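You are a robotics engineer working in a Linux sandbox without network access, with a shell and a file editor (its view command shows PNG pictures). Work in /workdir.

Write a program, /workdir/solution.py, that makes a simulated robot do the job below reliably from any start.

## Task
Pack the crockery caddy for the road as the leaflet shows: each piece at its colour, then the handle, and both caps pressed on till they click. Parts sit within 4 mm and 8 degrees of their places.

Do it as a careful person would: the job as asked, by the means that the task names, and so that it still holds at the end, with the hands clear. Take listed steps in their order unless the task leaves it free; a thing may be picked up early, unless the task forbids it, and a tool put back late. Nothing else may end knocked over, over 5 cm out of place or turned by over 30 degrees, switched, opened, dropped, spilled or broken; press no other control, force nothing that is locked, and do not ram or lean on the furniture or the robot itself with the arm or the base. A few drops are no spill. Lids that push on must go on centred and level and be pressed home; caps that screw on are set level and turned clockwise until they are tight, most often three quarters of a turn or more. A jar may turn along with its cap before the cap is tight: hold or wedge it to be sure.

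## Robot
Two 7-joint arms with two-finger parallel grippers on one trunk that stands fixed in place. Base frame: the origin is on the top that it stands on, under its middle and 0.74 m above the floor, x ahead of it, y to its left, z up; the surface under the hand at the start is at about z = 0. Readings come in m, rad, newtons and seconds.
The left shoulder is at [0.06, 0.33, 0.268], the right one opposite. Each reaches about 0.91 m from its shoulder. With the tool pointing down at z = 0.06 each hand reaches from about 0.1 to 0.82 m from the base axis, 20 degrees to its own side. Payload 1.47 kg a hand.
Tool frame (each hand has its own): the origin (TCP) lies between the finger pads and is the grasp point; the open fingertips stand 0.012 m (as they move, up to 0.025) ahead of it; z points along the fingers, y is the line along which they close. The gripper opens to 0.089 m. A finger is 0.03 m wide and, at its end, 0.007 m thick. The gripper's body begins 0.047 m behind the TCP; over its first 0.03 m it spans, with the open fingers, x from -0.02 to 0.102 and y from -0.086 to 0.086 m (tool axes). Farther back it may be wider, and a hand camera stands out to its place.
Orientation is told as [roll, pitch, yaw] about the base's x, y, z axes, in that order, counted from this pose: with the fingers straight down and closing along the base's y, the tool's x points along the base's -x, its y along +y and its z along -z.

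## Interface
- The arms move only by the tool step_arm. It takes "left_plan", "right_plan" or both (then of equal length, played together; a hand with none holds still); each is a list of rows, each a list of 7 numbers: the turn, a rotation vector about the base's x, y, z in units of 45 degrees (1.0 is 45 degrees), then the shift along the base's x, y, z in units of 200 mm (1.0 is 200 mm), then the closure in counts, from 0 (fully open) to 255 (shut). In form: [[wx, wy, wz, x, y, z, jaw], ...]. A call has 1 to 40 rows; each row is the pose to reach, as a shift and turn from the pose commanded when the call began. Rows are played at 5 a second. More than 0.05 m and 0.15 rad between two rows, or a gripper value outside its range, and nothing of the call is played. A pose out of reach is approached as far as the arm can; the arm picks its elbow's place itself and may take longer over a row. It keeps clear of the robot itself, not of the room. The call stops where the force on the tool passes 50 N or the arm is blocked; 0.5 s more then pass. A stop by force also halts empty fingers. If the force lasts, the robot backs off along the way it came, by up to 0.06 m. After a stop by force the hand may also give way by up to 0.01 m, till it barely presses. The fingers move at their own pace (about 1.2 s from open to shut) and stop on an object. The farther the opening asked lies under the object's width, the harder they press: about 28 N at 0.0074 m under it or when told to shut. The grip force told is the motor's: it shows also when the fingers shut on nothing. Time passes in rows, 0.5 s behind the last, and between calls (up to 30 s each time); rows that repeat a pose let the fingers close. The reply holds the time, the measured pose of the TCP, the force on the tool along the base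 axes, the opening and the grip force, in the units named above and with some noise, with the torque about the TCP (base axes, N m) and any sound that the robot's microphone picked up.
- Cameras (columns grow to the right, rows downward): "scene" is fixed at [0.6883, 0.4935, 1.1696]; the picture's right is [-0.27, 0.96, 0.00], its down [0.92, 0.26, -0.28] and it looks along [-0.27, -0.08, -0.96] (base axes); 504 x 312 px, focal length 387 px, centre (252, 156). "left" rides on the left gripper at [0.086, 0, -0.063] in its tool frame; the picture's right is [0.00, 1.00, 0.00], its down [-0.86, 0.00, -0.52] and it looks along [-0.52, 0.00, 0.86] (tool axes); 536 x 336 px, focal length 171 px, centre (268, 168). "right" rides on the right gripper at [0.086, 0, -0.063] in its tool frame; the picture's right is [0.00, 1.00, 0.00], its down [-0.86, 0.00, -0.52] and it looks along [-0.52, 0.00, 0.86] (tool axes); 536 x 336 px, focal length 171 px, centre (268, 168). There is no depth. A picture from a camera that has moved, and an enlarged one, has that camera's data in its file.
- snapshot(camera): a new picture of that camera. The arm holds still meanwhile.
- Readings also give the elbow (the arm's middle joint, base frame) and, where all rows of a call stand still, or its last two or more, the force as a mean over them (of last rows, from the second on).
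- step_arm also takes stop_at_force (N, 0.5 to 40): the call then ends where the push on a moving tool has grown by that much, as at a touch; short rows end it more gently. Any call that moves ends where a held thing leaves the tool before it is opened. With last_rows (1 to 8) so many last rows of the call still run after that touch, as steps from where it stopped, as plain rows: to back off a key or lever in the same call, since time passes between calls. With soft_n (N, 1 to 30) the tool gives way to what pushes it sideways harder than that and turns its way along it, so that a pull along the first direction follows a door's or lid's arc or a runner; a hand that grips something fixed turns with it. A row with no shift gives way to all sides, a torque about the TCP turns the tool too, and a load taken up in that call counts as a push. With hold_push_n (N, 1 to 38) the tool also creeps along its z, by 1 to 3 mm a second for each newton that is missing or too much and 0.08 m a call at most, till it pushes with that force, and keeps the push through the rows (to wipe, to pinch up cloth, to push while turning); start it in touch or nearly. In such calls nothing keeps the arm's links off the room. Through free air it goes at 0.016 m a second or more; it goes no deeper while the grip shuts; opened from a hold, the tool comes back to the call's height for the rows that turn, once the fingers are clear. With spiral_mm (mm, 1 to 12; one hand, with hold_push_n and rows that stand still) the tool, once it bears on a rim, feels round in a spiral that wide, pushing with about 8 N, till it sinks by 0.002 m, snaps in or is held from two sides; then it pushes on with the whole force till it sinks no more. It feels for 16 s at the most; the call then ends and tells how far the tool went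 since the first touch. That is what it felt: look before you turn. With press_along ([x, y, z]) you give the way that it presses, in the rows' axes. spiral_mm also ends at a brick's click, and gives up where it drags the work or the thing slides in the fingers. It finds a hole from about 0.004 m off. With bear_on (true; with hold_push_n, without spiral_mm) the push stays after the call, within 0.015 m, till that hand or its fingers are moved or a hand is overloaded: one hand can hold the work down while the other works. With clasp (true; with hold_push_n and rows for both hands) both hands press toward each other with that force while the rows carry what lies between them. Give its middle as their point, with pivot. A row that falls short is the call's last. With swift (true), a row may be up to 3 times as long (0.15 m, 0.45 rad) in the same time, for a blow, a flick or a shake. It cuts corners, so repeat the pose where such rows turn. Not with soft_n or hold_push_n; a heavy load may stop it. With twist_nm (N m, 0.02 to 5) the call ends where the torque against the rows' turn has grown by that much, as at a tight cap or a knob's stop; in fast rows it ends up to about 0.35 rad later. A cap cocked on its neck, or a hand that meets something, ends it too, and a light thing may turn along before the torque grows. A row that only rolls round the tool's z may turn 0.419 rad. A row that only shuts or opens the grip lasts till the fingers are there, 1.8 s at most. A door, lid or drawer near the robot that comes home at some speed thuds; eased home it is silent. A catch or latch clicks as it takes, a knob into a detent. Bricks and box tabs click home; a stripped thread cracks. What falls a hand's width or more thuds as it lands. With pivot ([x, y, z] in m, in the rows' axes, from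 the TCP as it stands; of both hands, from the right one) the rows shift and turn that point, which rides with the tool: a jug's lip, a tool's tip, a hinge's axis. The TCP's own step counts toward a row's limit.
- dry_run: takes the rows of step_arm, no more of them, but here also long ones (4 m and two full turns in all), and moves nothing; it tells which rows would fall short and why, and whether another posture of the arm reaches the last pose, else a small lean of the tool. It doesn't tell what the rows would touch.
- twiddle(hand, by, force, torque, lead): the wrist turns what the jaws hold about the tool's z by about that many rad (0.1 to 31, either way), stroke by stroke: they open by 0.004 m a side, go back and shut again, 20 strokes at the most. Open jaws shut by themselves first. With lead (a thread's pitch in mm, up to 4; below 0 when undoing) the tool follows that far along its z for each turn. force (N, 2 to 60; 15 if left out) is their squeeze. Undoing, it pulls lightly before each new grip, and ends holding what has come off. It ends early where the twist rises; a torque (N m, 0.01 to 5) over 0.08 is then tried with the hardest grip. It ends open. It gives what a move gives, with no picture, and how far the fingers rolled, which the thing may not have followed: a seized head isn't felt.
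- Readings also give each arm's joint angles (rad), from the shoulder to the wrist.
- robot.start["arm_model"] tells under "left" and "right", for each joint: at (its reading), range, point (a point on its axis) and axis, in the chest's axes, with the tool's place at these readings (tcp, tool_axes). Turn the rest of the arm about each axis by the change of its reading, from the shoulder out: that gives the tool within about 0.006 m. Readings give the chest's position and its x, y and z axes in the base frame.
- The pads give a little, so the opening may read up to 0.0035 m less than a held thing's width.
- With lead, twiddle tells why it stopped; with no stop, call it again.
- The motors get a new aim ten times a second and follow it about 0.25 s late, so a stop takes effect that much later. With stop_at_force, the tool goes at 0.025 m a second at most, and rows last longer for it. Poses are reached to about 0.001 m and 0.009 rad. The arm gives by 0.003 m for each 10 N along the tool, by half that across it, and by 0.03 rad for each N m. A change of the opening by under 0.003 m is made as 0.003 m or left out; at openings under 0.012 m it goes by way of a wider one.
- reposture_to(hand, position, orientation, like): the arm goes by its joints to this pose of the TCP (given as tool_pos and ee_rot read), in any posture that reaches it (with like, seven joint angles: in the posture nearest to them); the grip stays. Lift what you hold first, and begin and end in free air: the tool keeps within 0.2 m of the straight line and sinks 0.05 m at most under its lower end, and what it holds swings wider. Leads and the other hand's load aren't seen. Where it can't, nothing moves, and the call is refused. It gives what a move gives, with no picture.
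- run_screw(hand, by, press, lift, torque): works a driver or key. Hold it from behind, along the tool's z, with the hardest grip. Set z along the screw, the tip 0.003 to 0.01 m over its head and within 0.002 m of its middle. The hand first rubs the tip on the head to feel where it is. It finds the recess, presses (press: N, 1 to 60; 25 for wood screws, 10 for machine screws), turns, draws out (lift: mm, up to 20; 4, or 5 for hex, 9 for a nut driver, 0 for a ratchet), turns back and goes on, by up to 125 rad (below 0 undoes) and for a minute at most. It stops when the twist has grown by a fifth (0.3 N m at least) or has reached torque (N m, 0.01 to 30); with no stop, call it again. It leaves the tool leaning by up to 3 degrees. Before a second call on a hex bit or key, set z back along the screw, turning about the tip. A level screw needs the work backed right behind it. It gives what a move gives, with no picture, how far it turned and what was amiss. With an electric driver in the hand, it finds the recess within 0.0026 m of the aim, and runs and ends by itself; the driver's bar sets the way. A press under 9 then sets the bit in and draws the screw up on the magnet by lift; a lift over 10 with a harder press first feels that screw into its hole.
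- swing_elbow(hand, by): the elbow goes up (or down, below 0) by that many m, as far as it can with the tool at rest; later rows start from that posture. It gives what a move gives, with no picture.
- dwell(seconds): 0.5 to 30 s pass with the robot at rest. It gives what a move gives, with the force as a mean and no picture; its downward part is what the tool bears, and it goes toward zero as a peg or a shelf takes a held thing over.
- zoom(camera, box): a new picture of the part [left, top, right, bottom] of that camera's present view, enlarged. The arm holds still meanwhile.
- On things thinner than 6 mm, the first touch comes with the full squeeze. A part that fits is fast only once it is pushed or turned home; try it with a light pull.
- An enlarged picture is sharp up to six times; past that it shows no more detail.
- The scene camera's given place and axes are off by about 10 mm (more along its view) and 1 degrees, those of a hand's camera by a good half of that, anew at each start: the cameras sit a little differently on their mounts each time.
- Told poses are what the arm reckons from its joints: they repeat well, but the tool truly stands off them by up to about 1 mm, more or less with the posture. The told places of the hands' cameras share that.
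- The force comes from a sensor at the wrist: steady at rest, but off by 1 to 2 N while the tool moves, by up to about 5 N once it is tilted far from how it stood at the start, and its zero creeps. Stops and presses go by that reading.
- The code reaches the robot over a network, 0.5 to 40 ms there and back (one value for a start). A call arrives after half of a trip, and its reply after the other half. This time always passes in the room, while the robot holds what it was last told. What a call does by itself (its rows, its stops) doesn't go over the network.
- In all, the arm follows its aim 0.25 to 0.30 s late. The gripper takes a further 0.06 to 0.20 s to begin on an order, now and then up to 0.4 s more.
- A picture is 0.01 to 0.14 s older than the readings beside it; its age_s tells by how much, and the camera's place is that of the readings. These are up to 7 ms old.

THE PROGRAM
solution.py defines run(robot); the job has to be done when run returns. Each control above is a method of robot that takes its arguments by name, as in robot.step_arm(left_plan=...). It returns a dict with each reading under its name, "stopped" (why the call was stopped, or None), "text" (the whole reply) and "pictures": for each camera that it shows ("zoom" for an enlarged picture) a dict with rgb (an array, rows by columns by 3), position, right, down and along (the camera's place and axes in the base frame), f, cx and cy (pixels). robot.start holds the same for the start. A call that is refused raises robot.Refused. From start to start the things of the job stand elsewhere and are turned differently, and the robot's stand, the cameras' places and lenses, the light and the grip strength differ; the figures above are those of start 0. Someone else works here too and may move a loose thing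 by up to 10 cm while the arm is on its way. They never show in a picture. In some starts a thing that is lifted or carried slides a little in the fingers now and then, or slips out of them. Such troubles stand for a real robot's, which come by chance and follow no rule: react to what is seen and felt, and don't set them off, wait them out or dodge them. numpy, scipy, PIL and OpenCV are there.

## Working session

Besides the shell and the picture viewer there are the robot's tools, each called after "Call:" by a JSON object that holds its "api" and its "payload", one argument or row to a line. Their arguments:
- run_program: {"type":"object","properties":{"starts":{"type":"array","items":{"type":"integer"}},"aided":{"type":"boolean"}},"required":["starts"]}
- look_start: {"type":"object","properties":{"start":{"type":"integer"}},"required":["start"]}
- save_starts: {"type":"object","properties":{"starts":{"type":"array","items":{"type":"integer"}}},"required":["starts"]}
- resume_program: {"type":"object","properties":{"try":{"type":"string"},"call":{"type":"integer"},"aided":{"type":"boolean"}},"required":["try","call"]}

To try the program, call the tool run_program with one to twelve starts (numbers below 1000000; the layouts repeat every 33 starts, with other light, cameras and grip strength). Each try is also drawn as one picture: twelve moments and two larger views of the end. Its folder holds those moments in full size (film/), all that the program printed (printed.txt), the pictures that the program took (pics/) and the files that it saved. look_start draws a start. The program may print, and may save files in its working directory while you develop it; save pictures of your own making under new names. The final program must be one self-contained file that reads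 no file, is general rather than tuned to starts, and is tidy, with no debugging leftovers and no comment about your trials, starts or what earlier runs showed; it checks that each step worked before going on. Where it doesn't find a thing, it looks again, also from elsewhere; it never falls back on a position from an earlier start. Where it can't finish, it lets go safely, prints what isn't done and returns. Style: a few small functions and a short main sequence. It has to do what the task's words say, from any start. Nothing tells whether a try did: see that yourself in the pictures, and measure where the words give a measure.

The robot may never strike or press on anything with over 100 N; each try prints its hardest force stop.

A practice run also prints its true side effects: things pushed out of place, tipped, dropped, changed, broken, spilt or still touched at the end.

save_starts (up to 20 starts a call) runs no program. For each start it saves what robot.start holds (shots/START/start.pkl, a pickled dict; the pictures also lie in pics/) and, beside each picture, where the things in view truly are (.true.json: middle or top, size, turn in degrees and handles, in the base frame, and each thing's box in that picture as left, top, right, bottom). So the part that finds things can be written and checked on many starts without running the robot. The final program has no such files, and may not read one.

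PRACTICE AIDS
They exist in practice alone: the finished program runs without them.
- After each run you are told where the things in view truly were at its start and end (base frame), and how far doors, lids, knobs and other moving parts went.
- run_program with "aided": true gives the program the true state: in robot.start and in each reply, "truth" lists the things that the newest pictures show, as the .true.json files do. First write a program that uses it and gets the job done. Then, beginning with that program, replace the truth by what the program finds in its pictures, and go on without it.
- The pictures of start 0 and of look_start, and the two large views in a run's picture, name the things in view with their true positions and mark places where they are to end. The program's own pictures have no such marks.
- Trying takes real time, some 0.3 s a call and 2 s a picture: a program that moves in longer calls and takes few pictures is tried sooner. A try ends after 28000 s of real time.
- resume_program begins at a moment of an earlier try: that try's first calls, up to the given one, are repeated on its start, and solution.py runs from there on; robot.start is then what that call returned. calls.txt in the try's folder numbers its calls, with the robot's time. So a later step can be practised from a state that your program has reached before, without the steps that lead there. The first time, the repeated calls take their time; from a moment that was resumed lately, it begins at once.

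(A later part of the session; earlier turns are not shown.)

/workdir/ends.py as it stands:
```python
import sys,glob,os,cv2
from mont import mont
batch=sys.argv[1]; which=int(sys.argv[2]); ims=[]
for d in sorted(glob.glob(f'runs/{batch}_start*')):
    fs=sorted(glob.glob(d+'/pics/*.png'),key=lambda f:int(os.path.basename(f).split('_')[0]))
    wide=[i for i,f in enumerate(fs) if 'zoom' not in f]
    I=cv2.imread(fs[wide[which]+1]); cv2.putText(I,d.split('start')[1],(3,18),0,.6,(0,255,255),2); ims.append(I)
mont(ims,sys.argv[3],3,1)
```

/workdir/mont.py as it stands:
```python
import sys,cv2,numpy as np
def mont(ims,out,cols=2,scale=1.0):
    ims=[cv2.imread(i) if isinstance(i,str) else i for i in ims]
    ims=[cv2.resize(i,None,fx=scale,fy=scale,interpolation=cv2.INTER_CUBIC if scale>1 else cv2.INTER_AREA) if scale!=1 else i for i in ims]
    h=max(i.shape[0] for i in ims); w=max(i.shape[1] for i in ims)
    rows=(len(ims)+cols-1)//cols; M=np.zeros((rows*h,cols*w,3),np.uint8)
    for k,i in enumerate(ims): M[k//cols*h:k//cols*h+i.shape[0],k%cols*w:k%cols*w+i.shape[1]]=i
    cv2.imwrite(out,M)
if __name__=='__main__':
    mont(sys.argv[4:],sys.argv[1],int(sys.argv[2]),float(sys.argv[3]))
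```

View /workdir/v/a.png

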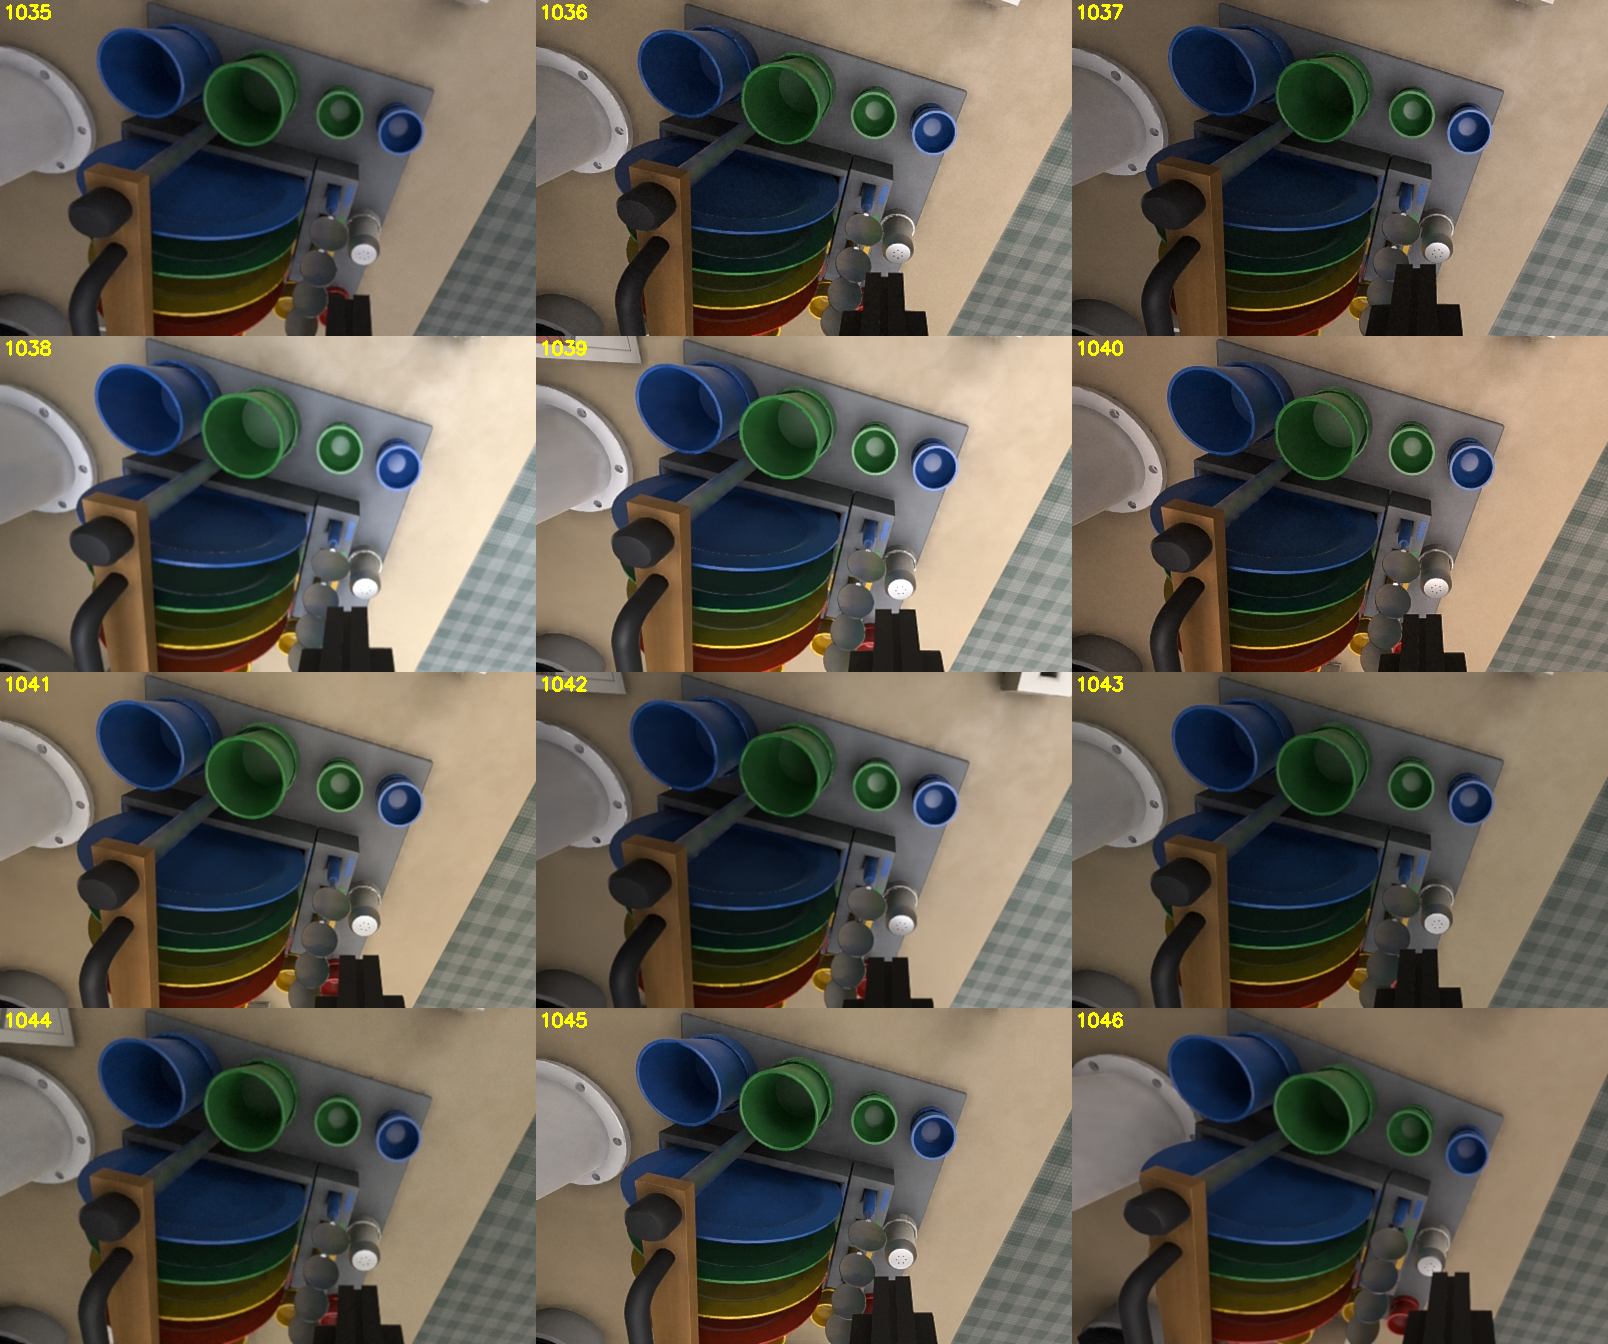

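View /workdir/runs/029_start1044/film.png

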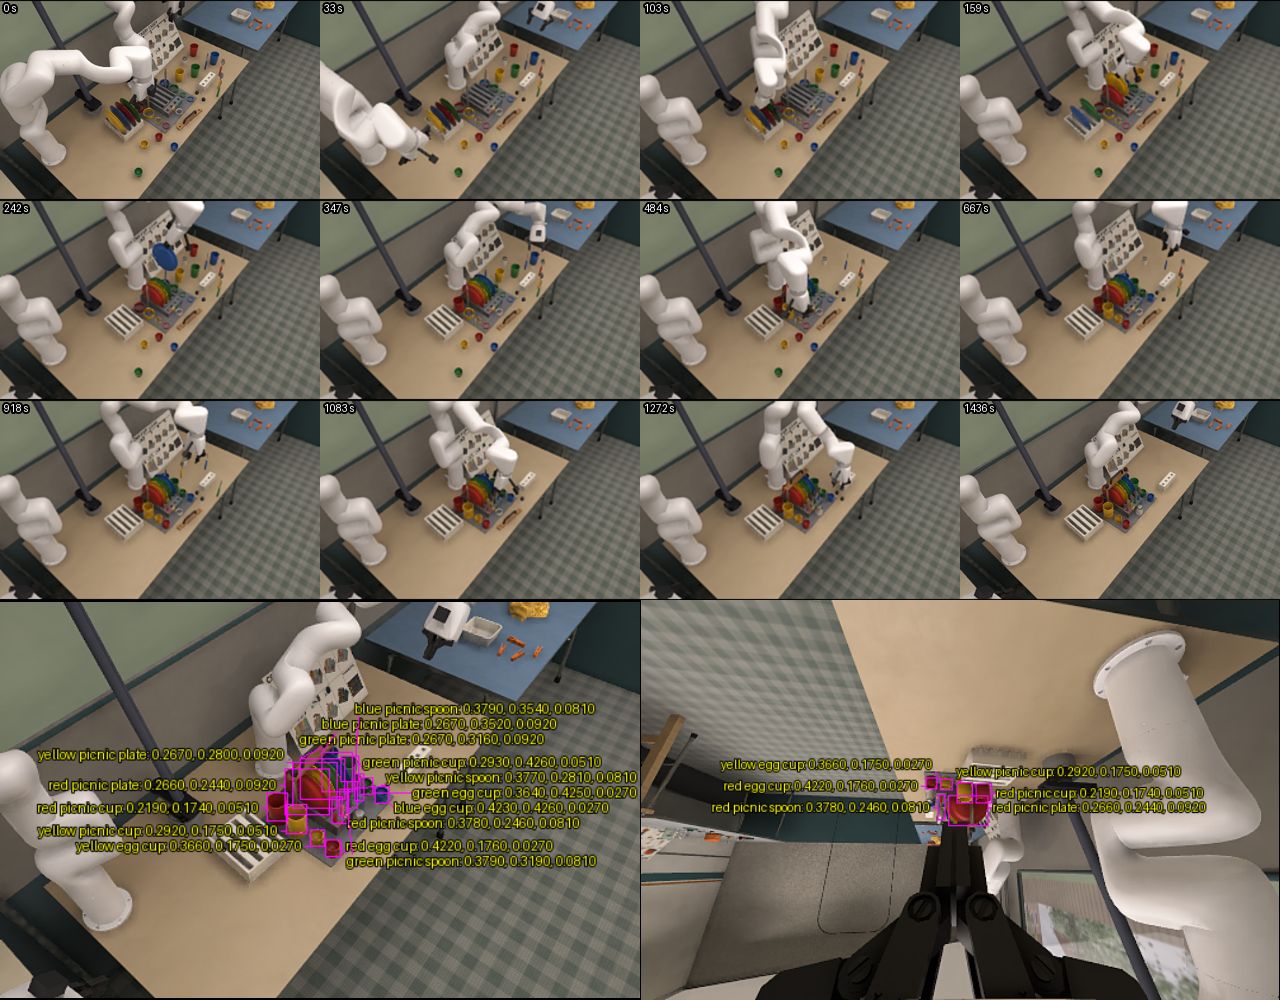

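Call:
{"api": "run_program", "payload": {
  "starts": [1047,1048,1049,1050,1051,1052,1053,1054,1055,48213,305577,871940]
}}

```text
start 1047: the program ran to its end; ended at 1212 s after 931 calls; force stops 0; side effects: none; picture: runs/030_start1047/film.png
truly, at the start (base frame, m): red picnic plate middle [0.208, 0.002, 0.089], turned 75.0 degrees; red picnic cup middle [0.177, 0.781, 0.043], turned 103.0 degrees; red egg cup middle [0.492, -0.023, 0.019], turned -77.0 degrees; red picnic spoon middle [0.288, 0.706, 0.073], turned -119.0 degrees; yellow picnic plate middle [0.189, -0.068, 0.089], turned 75.0 degrees; yellow picnic cup middle [0.295, 0.564, 0.043], turned 167.0 degrees; yellow egg cup middle [0.399, -0.057, 0.019], turned 41.0 degrees; yellow picnic spoon middle [0.481, 0.586, 0.073], turned -16.0 degrees; green picnic plate middle [0.217, 0.037, 0.089], turned 75.0 degrees; green picnic cup middle [0.201, 0.58, 0.043], turned 43.0 degrees; green picnic spoon middle [0.341, 0.495, 0.073], turned -115.0 degrees; blue picnic plate middle [0.199, -0.033, 0.089], turned 75.0 degrees; blue picnic cup middle [0.498, 0.734, 0.043], turned -88.0 degrees; blue egg cup middle [0.475, -0.092, 0.019], turned 89.0 degrees; blue picnic spoon middle [0.351, 0.672, 0.073], turned -166.0 degrees; salt pot middle [0.199, 0.705, 0.031], turned 96.0 degrees
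truly, at the end (base frame, m): red picnic plate middle [0.266, 0.244, 0.092], turned 175.0 degrees; red picnic cup middle [0.218, 0.175, 0.051], turned -98.0 degrees; red egg cup middle [0.424, 0.175, 0.027], turned 28.0 degrees; red picnic spoon middle [0.378, 0.247, 0.081], turned 90.0 degrees; yellow picnic plate middle [0.268, 0.28, 0.092], turned 178.0 degrees; yellow picnic cup middle [0.294, 0.175, 0.051], turned 12.0 degrees; yellow egg cup middle [0.366, 0.174, 0.027], turned 15.0 degrees; yellow picnic spoon middle [0.379, 0.282, 0.081], turned 90.0 degrees; green picnic plate middle [0.267, 0.316, 0.092], turned 174.0 degrees; green picnic cup middle [0.292, 0.426, 0.051], turned 30.0 degrees; green egg cup middle [0.365, 0.426, 0.027], turned 136.0 degrees; green picnic spoon middle [0.378, 0.317, 0.081], turned 90.0 degrees; blue picnic plate middle [0.267, 0.352, 0.092], turned 178.0 degrees; blue picnic cup middle [0.22, 0.426, 0.051], turned 53.0 degrees; blue egg cup middle [0.422, 0.425, 0.027], turned 50.0 degrees; blue picnic spoon middle [0.379, 0.354, 0.081], turned 91.0 degrees
not done: nothing

start 1048: the program ran to its end; ended at 1352 s after 1112 calls; force stops 0; side effects: none; picture: runs/030_start1048/film.png
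truly, at the start (base frame, m): red picnic plate middle [0.368, 0.02, 0.089], turned 92.0 degrees; red picnic cup middle [0.206, 0.651, 0.043], turned -81.0 degrees; red egg cup middle [0.432, -0.217, 0.019], turned -85.0 degrees; red picnic spoon middle [0.266, 0.802, 0.073], turned 69.0 degrees; yellow picnic plate middle [0.371, -0.052, 0.089], turned 92.0 degrees; yellow picnic cup middle [0.349, 0.565, 0.043], turned 94.0 degrees; yellow egg cup middle [0.509, -0.016, 0.019], turned -111.0 degrees; yellow picnic spoon middle [0.279, 0.567, 0.073], turned 16.0 degrees; green picnic plate middle [0.367, 0.056, 0.089], turned 92.0 degrees; green picnic cup middle [0.181, 0.544, 0.043], turned 37.0 degrees; green egg cup middle [0.523, 0.131, 0.019], turned 50.0 degrees; green picnic spoon middle [0.141, 0.708, 0.073], turned -166.0 degrees; blue picnic plate middle [0.37, -0.016, 0.089], turned 92.0 degrees; blue picnic cup middle [0.321, 0.661, 0.043], turned 80.0 degrees; blue egg cup middle [0.504, -0.093, 0.019], turned 30.0 degrees; blue picnic spoon middle [0.439, 0.753, 0.073], turned -73.0 degrees
truly, at the end (base frame, m): red picnic plate middle [0.266, 0.244, 0.092], turned 178.0 degrees; red picnic cup middle [0.219, 0.176, 0.051], turned 128.0 degrees; red egg cup middle [0.422, 0.175, 0.027], turned -110.0 degrees; red picnic spoon middle [0.379, 0.245, 0.081], turned 90.0 degrees; yellow picnic plate middle [0.267, 0.28, 0.092], turned 178.0 degrees; yellow picnic cup middle [0.294, 0.174, 0.051], turned 85.0 degrees; yellow egg cup middle [0.366, 0.174, 0.027], turned -148.0 degrees; yellow picnic spoon middle [0.379, 0.283, 0.081], turned 90.0 degrees; green picnic plate middle [0.267, 0.316, 0.092], turned 178.0 degrees; green picnic cup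 middle [0.294, 0.425, 0.051], turned -37.0 degrees; green egg cup middle [0.366, 0.426, 0.027], turned 86.0 degrees; green picnic spoon middle [0.379, 0.317, 0.081], turned 90.0 degrees; blue picnic plate middle [0.266, 0.352, 0.092], turned 179.0 degrees; blue picnic cup middle [0.22, 0.426, 0.051], turned 19.0 degrees; blue egg cup middle [0.423, 0.425, 0.027], turned 75.0 degrees; blue picnic spoon middle [0.379, 0.354, 0.081], turned 90.0 degrees
blue plate: it slipped out of the fingers
yellow plate: it does not sit right
not done: nothing

start 1049: the program ran to its end; ended at 1277 s after 982 calls; force stops 0; side effects: none; picture: runs/030_start1049/film.png
truly, at the start (base frame, m): red picnic plate middle [0.207, -0.014, 0.089], turned 79.0 degrees; red picnic cup middle [0.463, 0.777, 0.043], turned -168.0 degrees; red egg cup middle [0.413, -0.059, 0.019], turned -127.0 degrees; red picnic spoon middle [0.383, 0.72, 0.073], turned -58.0 degrees; yellow picnic plate middle [0.194, -0.085, 0.089], turned 79.0 degrees; yellow picnic cup middle [0.329, 0.634, 0.043], turned -61.0 degrees; yellow egg cup middle [0.407, 0.068, 0.019], turned 128.0 degrees; yellow picnic spoon middle [0.465, 0.505, 0.073], turned 147.0 degrees; green picnic plate middle [0.214, 0.021, 0.089], turned 79.0 degrees; green picnic cup middle [0.182, 0.638, 0.043], turned 173.0 degrees; green egg cup middle [0.324, -0.156, 0.019], turned 6.0 degrees; green picnic spoon middle [0.51, 0.701, 0.073], turned -58.0 degrees; blue picnic plate middle [0.201, -0.049, 0.089], turned 79.0 degrees; blue picnic cup middle [0.298, 0.831, 0.043], turned 19.0 degrees; blue egg cup middle [0.512, -0.067, 0.019], turned -71.0 degrees; blue picnic spoon middle [0.242, 0.747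, 0.073], turned -72.0 degrees
truly, at the end (base frame, m): red picnic plate middle [0.268, 0.244, 0.092], turned 178.0 degrees; red picnic cup middle [0.219, 0.176, 0.051], turned -30.0 degrees; red egg cup middle [0.423, 0.175, 0.027], turned -145.0 degrees; red picnic spoon middle [0.379, 0.246, 0.081], turned 90.0 degrees; yellow picnic plate middle [0.267, 0.281, 0.092], turned -179.0 degrees; yellow picnic cup middle [0.293, 0.176, 0.051], turned -11.0 degrees; yellow egg cup middle [0.365, 0.176, 0.027], turned 164.0 degrees; yellow picnic spoon middle [0.379, 0.282, 0.081], turned 90.0 degrees; green picnic plate middle [0.267, 0.316, 0.092], turned 178.0 degrees; green picnic cup middle [0.293, 0.426, 0.051], turned -113.0 degrees; green egg cup middle [0.365, 0.426, 0.027], turned 54.0 degrees; green picnic spoon middle [0.378, 0.319, 0.081], turned 90.0 degrees; blue picnic plate middle [0.268, 0.354, 0.092], turned -172.0 degrees; blue picnic cup middle [0.218, 0.425, 0.051], turned -9.0 degrees; blue egg cup middle [0.422, 0.425, 0.027], turned 60.0 degrees; blue picnic spoon middle [0.378, 0.354, 0.081], turned 90.0 degrees
red plate: it does not sit right
not done: nothing

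start 1050: the program ran to its end; ended at 1259 s after 1004 calls; force stops 0; side effects: none; picture: runs/030_start1050/film.png
truly, at the start (base frame, m): red picnic plate middle [0.268, 0.003, 0.089], turned 85.0 degrees; red picnic cup middle [0.21, 0.841, 0.043], turned -22.0 degrees; red egg cup middle [0.222, -0.17, 0.019], turned -161.0 degrees; red picnic spoon middle [0.335, 0.714, 0.073], turned 130.0 degrees; yellow picnic plate middle [0.261, -0.069, 0.089], turned 85.0 degrees; yellow picnic cup middle [0.336, 0.544, 0.043], turned -115.0 degrees; yellow egg cup middle [0.492, -0.058, 0.019], turned -156.0 degrees; yellow picnic spoon middle [0.524, 0.433, 0.073], turned -26.0 degrees; green picnic plate middle [0.271, 0.039, 0.089], turned 85.0 degrees; green picnic cup middle [0.315, 0.633, 0.043], turned 0.0 degrees; green egg cup middle [0.344, -0.149, 0.019], turned 113.0 degrees; green picnic spoon middle [0.254, 0.561, 0.073], turned -167.0 degrees; blue picnic plate middle [0.264, -0.033, 0.089], turned 85.0 degrees; blue picnic cup middle [0.403, 0.769, 0.043], turned -176.0 degrees; blue egg cup middle [0.418, -0.081, 0.019], turned 170.0 degrees; blue picnic spoon middle [0.484, 0.621, 0.073], turned 21.0 degrees
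truly, at the end (base frame, m): red picnic plate middle [0.269, 0.244, 0.092], turned 178.0 degrees; red picnic cup middle [0.219, 0.174, 0.051], turned -147.0 degrees; red egg cup middle [0.422, 0.176, 0.027], turned -112.0 degrees; red picnic spoon middle [0.378, 0.245, 0.081], turned 91.0 degrees; yellow picnic plate middle [0.268, 0.28, 0.092], turned 179.0 degrees; yellow picnic cup middle [0.293, 0.174, 0.051], turned -105.0 degrees; yellow egg cup middle [0.366, 0.175, 0.027], turned 175.0 degrees; yellow picnic spoon middle [0.377, 0.282, 0.081], turned 90.0 degrees; green picnic plate middle [0.268, 0.317, 0.092], turned -174.0 degrees; green picnic cup middle [0.293, 0.426, 0.051], turned 72.0 degrees; green egg cup middle [0.365, 0.425, 0.027], turned -132.0 degrees; green picnic spoon middle [0.379, 0.317, 0.081], turned 90.0 degrees; blue picnic plate middle [0.267, 0.352, 0.092], turned 179.0 degrees; blue picnic cup middle [0.218, 0.426, 0.051], turned -62.0 degrees; blue egg cup middle [0.424, 0.425, 0.027], turned 140.0 degrees; blue picnic spoon middle [0.378, 0.354, 0.081], turned 90.0 degrees
handle: it is not where it was
not done: nothing

start 1051: the program ran to its end; ended at 1301 s after 988 calls; force stops 0; side effects: none; picture: runs/030_start1051/film.png
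truly, at the start (base frame, m): red picnic plate middle [0.207, 0.022, 0.089], turned 117.0 degrees; red picnic cup middle [0.269, 0.71, 0.043], turned -167.0 degrees; red egg cup middle [0.196, -0.151, 0.019], turned -149.0 degrees; red picnic spoon middle [0.364, 0.737, 0.073], turned -67.0 degrees; yellow picnic plate middle [0.24, -0.042, 0.089], turned 117.0 degrees; yellow picnic cup middle [0.35, 0.577, 0.043], turned -27.0 degrees; yellow egg cup middle [0.289, -0.168, 0.019], turned 53.0 degrees; yellow picnic spoon middle [0.221, 0.784, 0.073], turned -49.0 degrees; green picnic plate middle [0.19, 0.054, 0.089], turned 117.0 degrees; green picnic cup middle [0.12, 0.458, 0.043], turned -64.0 degrees; green egg cup middle [0.415, 0.045, 0.019], turned 152.0 degrees; green picnic spoon middle [0.25, 0.62, 0.073], turned 26.0 degrees; blue picnic plate middle [0.223, -0.01, 0.089], turned 117.0 degrees; blue picnic cup middle [0.355, 0.843, 0.043], turned -88.0 degrees; blue egg cup middle [0.42, -0.088, 0.019], turned 60.0 degrees; blue picnic spoon middle [0.496, 0.703, 0.073], turned -66.0 degrees
truly, at the end (base frame, m): red picnic plate middle [0.266, 0.244, 0.092], turned 177.0 degrees; red picnic cup middle [0.219, 0.176, 0.051], turned 34.0 degrees; red egg cup middle [0.422, 0.175, 0.027], turned -98.0 degrees; red picnic spoon middle [0.379, 0.245, 0.081], turned 90.0 degrees; yellow picnic plate middle [0.267, 0.28, 0.092], turned 175.0 degrees; yellow picnic cup middle [0.293, 0.176, 0.051], turned -15.0 degrees; yellow egg cup middle [0.364, 0.175, 0.027], turned 72.0 degrees; yellow picnic spoon middle [0.379, 0.281, 0.081], turned 90.0 degrees; green picnic plate middle [0.266, 0.316, 0.092], turned 179.0 degrees; green picnic cup middle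 [0.293, 0.426, 0.051], turned -104.0 degrees; green egg cup middle [0.365, 0.425, 0.027], turned 124.0 degrees; green picnic spoon middle [0.378, 0.318, 0.081], turned 90.0 degrees; blue picnic plate middle [0.268, 0.352, 0.092], turned 179.0 degrees; blue picnic cup middle [0.219, 0.426, 0.051], turned -120.0 degrees; blue egg cup middle [0.423, 0.425, 0.027], turned 122.0 degrees; blue picnic spoon middle [0.379, 0.354, 0.081], turned 90.0 degrees
blue plate: it does not sit right
not done: nothing

start 1052: the program ran to its end; ended at 1217 s after 938 calls; force stops 0; side effects: none; picture: runs/030_start1052/film.png
truly, at the start (base frame, m): red picnic plate middle [0.202, 0.036, 0.089], turned 75.0 degrees; red picnic cup middle [0.349, 0.711, 0.043], turned 15.0 degrees; red egg cup middle [0.362, 0.035, 0.019], turned 124.0 degrees; red picnic spoon middle [0.295, 0.779, 0.073], turned 43.0 degrees; yellow picnic plate middle [0.183, -0.034, 0.089], turned 75.0 degrees; yellow picnic cup middle [0.449, 0.776, 0.043], turned -106.0 degrees; yellow egg cup middle [0.136, -0.13, 0.019], turned 75.0 degrees; yellow picnic spoon middle [0.229, 0.573, 0.073], turned 162.0 degrees; green picnic plate middle [0.211, 0.071, 0.089], turned 75.0 degrees; green picnic cup middle [0.269, 0.842, 0.043], turned -3.0 degrees; green egg cup middle [0.241, -0.21, 0.019], turned 27.0 degrees; green picnic spoon middle [0.173, 0.557, 0.073], turned 38.0 degrees; blue picnic plate middle [0.192, 0.001, 0.089], turned 75.0 degrees; blue picnic cup middle [0.501, 0.609, 0.043], turned -92.0 degrees; blue egg cup middle [0.489, 0.031, 0.019], turned -133.0 degrees; blue picnic spoon middle [0.348, 0.522, 0.073], turned -9.0 degrees
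truly, at the end (base frame, m): red picnic plate middle [0.267, 0.244, 0.092], turned 179.0 degrees; red picnic cup middle [0.219, 0.174, 0.051], turned -23.0 degrees; red egg cup middle [0.423, 0.175, 0.027], turned 126.0 degrees; red picnic spoon middle [0.378, 0.247, 0.081], turned 90.0 degrees; yellow picnic plate middle [0.268, 0.28, 0.092], turned 177.0 degrees; yellow picnic cup middle [0.294, 0.174, 0.051], turned -109.0 degrees; yellow egg cup middle [0.365, 0.175, 0.027], turned 61.0 degrees; yellow picnic spoon middle [0.379, 0.283, 0.081], turned 90.0 degrees; green picnic plate middle [0.268, 0.316, 0.092], turned 178.0 degrees; green picnic cup middle [0.293, 0.426, 0.051], turned -92.0 degrees; green egg cup middle [0.365, 0.425, 0.027], turned 8.0 degrees; green picnic spoon middle [0.378, 0.318, 0.081], turned 91.0 degrees; blue picnic plate middle [0.267, 0.352, 0.092], turned 178.0 degrees; blue picnic cup middle [0.218, 0.426, 0.051], turned 34.0 degrees; blue egg cup middle [0.423, 0.425, 0.027], turned -69.0 degrees; blue picnic spoon middle [0.378, 0.354, 0.081], turned 90.0 degrees
not done: nothing

start 1053: the program ran to its end; ended at 1900 s after 1498 calls; force stops 0; side effects: none; picture: runs/030_start1053/film.png
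truly, at the start (base frame, m): red picnic plate middle [0.234, 0.015, 0.089], turned 68.0 degrees; red picnic cup middle [0.195, 0.735, 0.043], turned 163.0 degrees; red egg cup middle [0.47, -0.036, 0.019], turned -92.0 degrees; red picnic spoon middle [0.448, 0.739, 0.073], turned 118.0 degrees; yellow picnic plate middle [0.206, -0.052, 0.089], turned 68.0 degrees; yellow picnic cup middle [0.192, 0.634, 0.043], turned 28.0 degrees; yellow egg cup middle [0.458, 0.06, 0.019], turned -75.0 degrees; yellow picnic spoon middle [0.199, 0.817, 0.073], turned -147.0 degrees; green picnic plate middle [0.247, 0.048, 0.089], turned 68.0 degrees; green picnic cup middle [0.324, 0.521, 0.043], turned -98.0 degrees; green egg cup middle [0.348, -0.195, 0.019], turned -148.0 degrees; green picnic spoon middle [0.309, 0.748, 0.073], turned 17.0 degrees; blue picnic plate middle [0.22, -0.018, 0.089], turned 68.0 degrees; blue picnic cup middle [0.303, 0.635, 0.043], turned 114.0 degrees; blue egg cup middle [0.506, 0.18, 0.019], turned -107.0 degrees; blue picnic spoon middle [0.377, 0.739, 0.073], turned 17.0 degrees
truly, at the end (base frame, m): red picnic plate middle [0.269, 0.244, 0.092], turned 178.0 degrees; red picnic cup middle [0.219, 0.174, 0.051], turned -156.0 degrees; red egg cup middle [0.423, 0.175, 0.027], turned -29.0 degrees; red picnic spoon middle [0.379, 0.247, 0.081], turned 90.0 degrees; yellow picnic plate middle [0.27, 0.28, 0.092], turned 179.0 degrees; yellow picnic cup middle [0.295, 0.174, 0.051], turned -125.0 degrees; yellow egg cup middle [0.366, 0.174, 0.027], turned -46.0 degrees; yellow picnic spoon middle [0.379, 0.282, 0.081], turned 90.0 degrees; green picnic plate middle [0.27, 0.316, 0.092], turned 179.0 degrees; green picnic cup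 middle [0.294, 0.425, 0.051], turned -39.0 degrees; green egg cup middle [0.366, 0.425, 0.027], turned -143.0 degrees; green picnic spoon middle [0.379, 0.318, 0.081], turned 90.0 degrees; blue picnic plate middle [0.269, 0.352, 0.092], turned 179.0 degrees; blue picnic cup middle [0.218, 0.425, 0.051], turned 77.0 degrees; blue egg cup middle [0.424, 0.425, 0.027], turned -77.0 degrees; blue picnic spoon middle [0.379, 0.354, 0.081], turned 90.0 degrees
blue cup: it slipped out of the fingers
blue cup: the robot refused a move (it found no way there; nothing moved)
blue cup: the robot refused a move (it found no way there; nothing moved)
salt pot: it slipped out of the fingers
not done: nothing

start 1054: the program ran to its end; ended at 1314 s after 1008 calls; force stops 0; side effects: none; picture: runs/030_start1054/film.png
truly, at the start (base frame, m): red picnic plate middle [0.192, -0.02, 0.089], turned 117.0 degrees; red picnic cup middle [0.33, 0.629, 0.043], turned -156.0 degrees; red egg cup middle [0.46, 0.052, 0.019], turned -86.0 degrees; red picnic spoon middle [0.476, 0.525, 0.073], turned 11.0 degrees; yellow picnic plate middle [0.224, -0.084, 0.089], turned 117.0 degrees; yellow picnic cup middle [0.5, 0.665, 0.043], turned -93.0 degrees; yellow egg cup middle [0.525, -0.051, 0.019], turned 105.0 degrees; yellow picnic spoon middle [0.484, 0.422, 0.073], turned -12.0 degrees; green picnic plate middle [0.175, 0.012, 0.089], turned 117.0 degrees; green picnic cup middle [0.208, 0.522, 0.043], turned -11.0 degrees; green egg cup middle [0.457, -0.17, 0.019], turned 110.0 degrees; green picnic spoon middle [0.206, 0.761, 0.073], turned -176.0 degrees; blue picnic plate middle [0.208, -0.052, 0.089], turned 117.0 degrees; blue picnic cup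 middle [0.358, 0.808, 0.043], turned -52.0 degrees; blue egg cup middle [0.389, 0.005, 0.019], turned 153.0 degrees; blue picnic spoon middle [0.521, 0.511, 0.073], turned -179.0 degrees
truly, at the end (base frame, m): red picnic plate middle [0.271, 0.244, 0.092], turned 178.0 degrees; red picnic cup middle [0.22, 0.174, 0.051], turned -12.0 degrees; red egg cup middle [0.425, 0.175, 0.027], turned 35.0 degrees; red picnic spoon middle [0.378, 0.246, 0.081], turned 90.0 degrees; yellow picnic plate middle [0.271, 0.28, 0.092], turned 178.0 degrees; yellow picnic cup middle [0.295, 0.175, 0.051], turned -106.0 degrees; yellow egg cup middle [0.367, 0.176, 0.027], turned 32.0 degrees; yellow picnic spoon middle [0.379, 0.282, 0.081], turned 91.0 degrees; green picnic plate middle [0.271, 0.317, 0.092], turned -174.0 degrees; green picnic cup middle [0.294, 0.426, 0.051], turned -25.0 degrees; green egg cup middle [0.366, 0.426, 0.027], turned 94.0 degrees; green picnic spoon middle [0.379, 0.318, 0.081], turned 90.0 degrees; blue picnic plate middle [0.271, 0.352, 0.092], turned 178.0 degrees; blue picnic cup middle [0.22, 0.426, 0.051], turned 64.0 degrees; blue egg cup middle [0.424, 0.425, 0.027], turned -56.0 degrees; blue picnic spoon middle [0.378, 0.353, 0.081], turned 90.0 degrees
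not done: nothing

start 1055: the program ran to its end; ended at 1205 s after 946 calls; force stops 0; side effects: none; picture: runs/030_start1055/film.png
truly, at the start (base frame, m): red picnic plate middle [0.212, 0.037, 0.089], turned 102.0 degrees; red picnic cup middle [0.237, 0.56, 0.043], turned 5.0 degrees; red egg cup middle [0.501, -0.129, 0.019], turned 25.0 degrees; red picnic spoon middle [0.092, 0.529, 0.073], turned 34.0 degrees; yellow picnic plate middle [0.227, -0.034, 0.089], turned 102.0 degrees; yellow picnic cup middle [0.33, 0.546, 0.043], turned -20.0 degrees; yellow egg cup middle [0.247, -0.187, 0.019], turned 155.0 degrees; yellow picnic spoon middle [0.252, 0.756, 0.073], turned -154.0 degrees; green picnic plate middle [0.205, 0.072, 0.089], turned 102.0 degrees; green picnic cup middle [0.514, 0.595, 0.043], turned -124.0 degrees; green egg cup middle [0.416, -0.019, 0.019], turned -27.0 degrees; green picnic spoon middle [0.393, 0.727, 0.073], turned 180.0 degrees; blue picnic plate middle [0.219, 0.001, 0.089], turned 102.0 degrees; blue picnic cup middle [0.288, 0.676, 0.043], turned 11.0 degrees; blue egg cup middle [0.38, -0.113, 0.019], turned -96.0 degrees; blue picnic spoon middle [0.484, 0.766, 0.073], turned -143.0 degrees
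truly, at the end (base frame, m): red picnic plate middle [0.268, 0.244, 0.092], turned 179.0 degrees; red picnic cup middle [0.22, 0.175, 0.051], turned 136.0 degrees; red egg cup middle [0.423, 0.175, 0.027], turned 0.0 degrees; red picnic spoon middle [0.378, 0.246, 0.081], turned 90.0 degrees; yellow picnic plate middle [0.268, 0.28, 0.092], turned 178.0 degrees; yellow picnic cup middle [0.294, 0.175, 0.051], turned -3.0 degrees; yellow egg cup middle [0.365, 0.175, 0.027], turned 144.0 degrees; yellow picnic spoon middle [0.378, 0.282, 0.081], turned 90.0 degrees; green picnic plate middle [0.268, 0.317, 0.092], turned -177.0 degrees; green picnic cup middle [0.294, 0.426, 0.051], turned -59.0 degrees; green egg cup middle [0.365, 0.426, 0.027], turned -45.0 degrees; green picnic spoon middle [0.379, 0.318, 0.081], turned 90.0 degrees; blue picnic plate middle [0.268, 0.352, 0.092], turned 179.0 degrees; blue picnic cup middle [0.218, 0.426, 0.051], turned -118.0 degrees; blue egg cup middle [0.423, 0.426, 0.027], turned -45.0 degrees; blue picnic spoon middle [0.379, 0.354, 0.081], turned 90.0 degrees
not done: nothing

start 48213: the program ran to its end; ended at 1292 s after 972 calls; force stops 0; side effects: none; picture: runs/030_start48213/film.png
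truly, at the start (base frame, m): red picnic plate middle [0.358, 0.05, 0.089], turned 97.0 degrees; red picnic cup middle [0.261, 0.843, 0.043], turned -100.0 degrees; red egg cup middle [0.413, -0.149, 0.019], turned 158.0 degrees; red picnic spoon middle [0.142, 0.417, 0.073], turned 52.0 degrees; yellow picnic plate middle [0.366, -0.022, 0.089], turned 97.0 degrees; yellow picnic cup middle [0.309, 0.566, 0.043], turned 67.0 degrees; yellow picnic spoon middle [0.497, 0.579, 0.073], turned -15.0 degrees; green picnic plate middle [0.354, 0.086, 0.089], turned 97.0 degrees; green picnic cup middle [0.49, 0.77, 0.043], turned -142.0 degrees; green egg cup middle [0.498, -0.177, 0.019], turned 105.0 degrees; green picnic spoon middle [0.383, 0.706, 0.073], turned 178.0 degrees; blue picnic plate middle [0.362, 0.014, 0.089], turned 97.0 degrees; blue picnic cup middle [0.31, 0.658, 0.043], turned 166.0 degrees; blue egg cup middle [0.514, 0.025, 0.019], turned 123.0 degrees; blue picnic spoon middle [0.498, 0.639, 0.073], turned 133.0 degrees; salt pot middle [0.259, 0.727, 0.031], turned 4.0 degrees
truly, at the end (base frame, m): red picnic plate middle [0.268, 0.244, 0.092], turned 179.0 degrees; red picnic cup middle [0.22, 0.175, 0.051], turned 115.0 degrees; red egg cup middle [0.424, 0.174, 0.027], turned -92.0 degrees; red picnic spoon middle [0.379, 0.246, 0.081], turned 90.0 degrees; yellow picnic plate middle [0.268, 0.28, 0.092], turned 177.0 degrees; yellow picnic cup middle [0.293, 0.175, 0.051], turned 77.0 degrees; yellow egg cup middle [0.365, 0.174, 0.027], turned -62.0 degrees; yellow picnic spoon middle [0.378, 0.282, 0.081], turned 91.0 degrees; green picnic plate middle [0.269, 0.316, 0.092], turned 178.0 degrees; green picnic cup middle [0.293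, 0.426, 0.051], turned 131.0 degrees; green egg cup middle [0.365, 0.425, 0.027], turned -82.0 degrees; green picnic spoon middle [0.378, 0.317, 0.081], turned 90.0 degrees; blue picnic plate middle [0.268, 0.352, 0.092], turned 178.0 degrees; blue picnic cup middle [0.218, 0.426, 0.051], turned 95.0 degrees; blue egg cup middle [0.422, 0.425, 0.027], turned 128.0 degrees; blue picnic spoon middle [0.377, 0.355, 0.081], turned 91.0 degrees
not done: nothing

start 305577: the program ran to its end; ended at 1280 s after 997 calls; force stops 0; side effects: none; picture: runs/030_start305577/film.png
truly, at the start (base frame, m): red picnic plate middle [0.234, 0.015, 0.089], turned 68.0 degrees; red picnic cup middle [0.195, 0.734, 0.043], turned 163.0 degrees; red egg cup middle [0.47, -0.036, 0.019], turned -92.0 degrees; red picnic spoon middle [0.448, 0.739, 0.073], turned 118.0 degrees; yellow picnic plate middle [0.206, -0.052, 0.089], turned 68.0 degrees; yellow picnic cup middle [0.193, 0.634, 0.043], turned 28.0 degrees; yellow egg cup middle [0.458, 0.06, 0.019], turned -75.0 degrees; yellow picnic spoon middle [0.2, 0.817, 0.073], turned -147.0 degrees; green picnic plate middle [0.247, 0.048, 0.089], turned 68.0 degrees; green picnic cup middle [0.324, 0.521, 0.043], turned -98.0 degrees; green egg cup middle [0.348, -0.195, 0.019], turned -148.0 degrees; green picnic spoon middle [0.31, 0.748, 0.073], turned 17.0 degrees; blue picnic plate middle [0.22, -0.018, 0.089], turned 68.0 degrees; blue picnic cup middle [0.303, 0.635, 0.043], turned 114.0 degrees; blue egg cup middle [0.506, 0.18, 0.019], turned -107.0 degrees; blue picnic spoon middle [0.377, 0.739, 0.073], turned 17.0 degrees
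truly, at the end (base frame, m): red picnic plate middle [0.268, 0.244, 0.092], turned 179.0 degrees; red picnic cup middle [0.22, 0.174, 0.051], turned -166.0 degrees; red egg cup middle [0.423, 0.175, 0.027], turned -15.0 degrees; red picnic spoon middle [0.379, 0.246, 0.081], turned 90.0 degrees; yellow picnic plate middle [0.268, 0.28, 0.092], turned 179.0 degrees; yellow picnic cup middle [0.294, 0.175, 0.051], turned -123.0 degrees; yellow egg cup middle [0.365, 0.175, 0.027], turned -46.0 degrees; yellow picnic spoon middle [0.379, 0.282, 0.081], turned 90.0 degrees; green picnic plate middle [0.269, 0.316, 0.092], turned 179.0 degrees; green picnic cup middle [0.294, 0.425, 0.051], turned -132.0 degrees; green egg cup middle [0.366, 0.425, 0.027], turned -150.0 degrees; green picnic spoon middle [0.378, 0.317, 0.081], turned 91.0 degrees; blue picnic plate middle [0.267, 0.352, 0.092], turned 178.0 degrees; blue picnic cup middle [0.219, 0.424, 0.051], turned -125.0 degrees; blue egg cup middle [0.422, 0.424, 0.027], turned -78.0 degrees; blue picnic spoon middle [0.379, 0.355, 0.081], turned 90.0 degrees
green plate: it does not sit right
not done: nothing

start 871940: the program ran to its end; ended at 1490 s after 1322 calls; force stops 0; side effects: none; picture: runs/030_start871940/film.png
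truly, at the start (base frame, m): red picnic plate middle [0.2, 0.036, 0.089], turned 94.0 degrees; red picnic cup middle [0.185, 0.556, 0.043], turned 63.0 degrees; red egg cup middle [0.449, 0.076, 0.019], turned -102.0 degrees; red picnic spoon middle [0.542, 0.428, 0.073], turned 178.0 degrees; yellow picnic plate middle [0.205, -0.036, 0.089], turned 94.0 degrees; yellow picnic cup middle [0.181, 0.654, 0.043], turned 164.0 degrees; yellow egg cup middle [0.413, 0.0, 0.019], turned -125.0 degrees; yellow picnic spoon middle [0.426, 0.783, 0.073], turned 140.0 degrees; green picnic plate middle [0.197, 0.072, 0.089], turned 94.0 degrees; green picnic cup middle [0.257, 0.775, 0.043], turned 67.0 degrees; green egg cup middle [0.442, -0.154, 0.019], turned 17.0 degrees; green picnic spoon middle [0.512, 0.508, 0.073], turned -60.0 degrees; blue picnic plate middle [0.203, 0.0, 0.089], turned 94.0 degrees; blue picnic cup middle [0.344, 0.549, 0.043], turned 111.0 degrees; blue egg cup middle [0.262, -0.125, 0.019], turned 158.0 degrees; blue picnic spoon middle [0.468, 0.709, 0.073], turned -83.0 degrees
truly, at the end (base frame, m): red picnic plate middle [0.269, 0.244, 0.092], turned 179.0 degrees; red picnic cup middle [0.22, 0.174, 0.051], turned -80.0 degrees; red egg cup middle [0.424, 0.174, 0.027], turned -20.0 degrees; red picnic spoon middle [0.379, 0.245, 0.081], turned 91.0 degrees; yellow picnic plate middle [0.271, 0.28, 0.092], turned 179.0 degrees; yellow picnic cup middle [0.294, 0.174, 0.051], turned 156.0 degrees; yellow egg cup middle [0.366, 0.175, 0.027], turned -135.0 degrees; yellow picnic spoon middle [0.378, 0.283, 0.081], turned 90.0 degrees; green picnic plate middle [0.267, 0.316, 0.092], turned 179.0 degrees; green picnic cup middle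 [0.294, 0.426, 0.051], turned 14.0 degrees; green egg cup middle [0.365, 0.425, 0.027], turned -19.0 degrees; green picnic spoon middle [0.379, 0.318, 0.081], turned 90.0 degrees; blue picnic plate middle [0.269, 0.352, 0.092], turned 174.0 degrees; blue picnic cup middle [0.218, 0.426, 0.051], turned 93.0 degrees; blue egg cup middle [0.423, 0.426, 0.027], turned -142.0 degrees; blue picnic spoon middle [0.378, 0.353, 0.081], turned 90.0 degrees
salt pot: it slipped out of the fingers
salt pot: it is not to be seen, or there is no room to take it
salt pot: it is not to be seen, or there is no room to take it
salt pot: it is not to be seen, or there is no room to take it
salt pot: it is not to be seen, or there is no room to take it
salt pot: it is not to be seen, or there is no room to take it
a step could not be finished
not done: salt pot, handle, right cap, left cap
```

```bash
cd /workdir; OMP_NUM_THREADS=1 python measure.py 030; python ends.py 030 -1 v/a.png
```

```text
1047 0.75 rp 2.4mm 0.7° s0.7 | yp 1.4mm 0.3° s0.7 | gp 1.3mm 2.1° s0.7 | bp 2.3mm 0.4° s0.8 | sp 2.1mm 4.3° s0.6 | h 2.0mm 0.2° s0.6 | rc 0.7mm(z+0.3) 1.5° s0.8 | lc 1.1mm(z-0.3) 1.2° s0.7
1048 0.78 rp 2.1mm 0.4° s0.8 | yp 2.0mm 0.6° s0.8 | gp 1.0mm 1.1° s0.8 | bp 2.4mm 0.3° s0.8 | sp 0.6mm 0.5° s0.7 | h 1.6mm 0.4° s0.6 | rc 1.3mm(z+0.7) 1.3° s0.8 | lc 1.3mm(z+0.3) 1.2° s0.7
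1049 0.76 rp 1.0mm 0.4° s0.7 | yp 2.1mm 0.5° s0.8 | gp 1.2mm 1.3° s0.7 | bp 1.1mm 1.1° s0.8 | sp 0.6mm 0.6° s0.7 | h 2.0mm 1.0° s0.7 | rc 0.9mm(z+0.4) 1.3° s0.9 | lc 1.0mm(z-0.2) 0.7° s0.8
1050 0.73 rp 1.3mm 0.3° s0.7 | yp 1.9mm 0.4° s0.8 | gp 1.7mm 1.5° s0.7 | bp 2.0mm 0.3° s0.8 | sp 0.7mm 0.1° s0.7 | h 2.0mm 1.4° s0.6 | rc 1.0mm(z+0.7) 0.5° s0.8 | lc 1.2mm(z-0.1) 0.5° s0.8
1051 0.73 rp 2.0mm 0.4° s0.7 | yp 3.4mm 1.1° s0.7 | gp 2.1mm 1.4° s0.7 | bp 2.0mm 0.5° s0.8 | sp 1.0mm 0.9° s0.7 | h 3.7mm 0.8° s0.6 | rc 2.5mm(z+1.4) 1.5° s0.8 | lc 2.5mm(z-0.0) 1.0° s0.7
1052 0.75 rp 1.2mm 0.4° s0.7 | yp 3.3mm 1.0° s0.8 | gp 0.9mm 1.9° s0.7 | bp 2.1mm 0.3° s0.8 | sp 0.6mm 0.7° s0.7 | h 2.7mm 1.4° s0.6 | rc 1.2mm(z+0.8) 0.7° s0.8 | lc 1.5mm(z+0.3) 0.8° s0.9
1053 0.66 rp 1.8mm 0.4° s0.7 | yp 2.0mm 0.6° s0.7 | gp 2.4mm 1.6° s0.7 | bp 2.3mm 0.2° s0.8 | sp 0.9mm 0.3° s0.6 | h 1.3mm 0.9° s0.6 | rc 0.8mm(z-0.2) 0.4° s0.8 | lc 1.2mm(z-0.6) 1.0° s0.9
1054 0.70 rp 2.9mm 0.4° s0.7 | yp 2.5mm 0.5° s0.7 | gp 3.2mm 1.4° s0.7 | bp 2.4mm 0.0° s0.8 | sp 0.5mm 0.2° s0.7 | h 1.8mm 0.8° s0.7 | rc 1.9mm(z-0.7) 0.5° s0.8 | lc 2.0mm(z-0.5) 1.3° s0.8
1055 0.67 rp 0.9mm 0.3° s0.7 | yp 3.9mm 1.5° s0.7 | gp 2.2mm 1.9° s0.6 | bp 2.1mm 0.7° s0.8 | sp 1.2mm 1.2° s0.7 | h 3.3mm 1.3° s0.5 | rc 1.6mm(z+1.1) 1.3° s0.8 | lc 2.3mm(z+0.8) 0.8° s0.8
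5577 0.74 rp 0.7mm 0.4° s0.8 | yp 1.6mm 0.4° s0.8 | gp 1.1mm 1.4° s0.7 | bp 2.1mm 0.2° s0.8 | sp 1.3mm 0.9° s0.7 | h 1.4mm 0.8° s0.6 | rc 1.4mm(z+0.8) 0.6° s0.9 | lc 1.2mm(z+0.3) 0.8° s0.8
8213 0.66 rp 0.6mm 0.3° s0.7 | yp 3.0mm 1.0° s0.7 | gp 2.0mm 2.0° s0.6 | bp 1.8mm 0.6° s0.7 | sp 1.6mm 2.1° s0.6 | h 3.1mm 0.4° s0.5 | rc 2.0mm(z+0.7) 1.2° s0.8 | lc 2.1mm(z-0.0) 1.1° s0.8
1940 0.73 rp 1.6mm 1.3° s0.8 | yp 2.8mm 1.4° s0.7 | gp 1.4mm 0.7° s0.7 | bp 2.7mm 1.0° s0.7 | sp 9.5mm 8.3° s0.4 | h 8.6mm 14.0° s0.1 | rc 8.4mm(z-6.3) 1.3° s0.2 | lc 9.5mm(z-5.6) 5.6° s0.3
```

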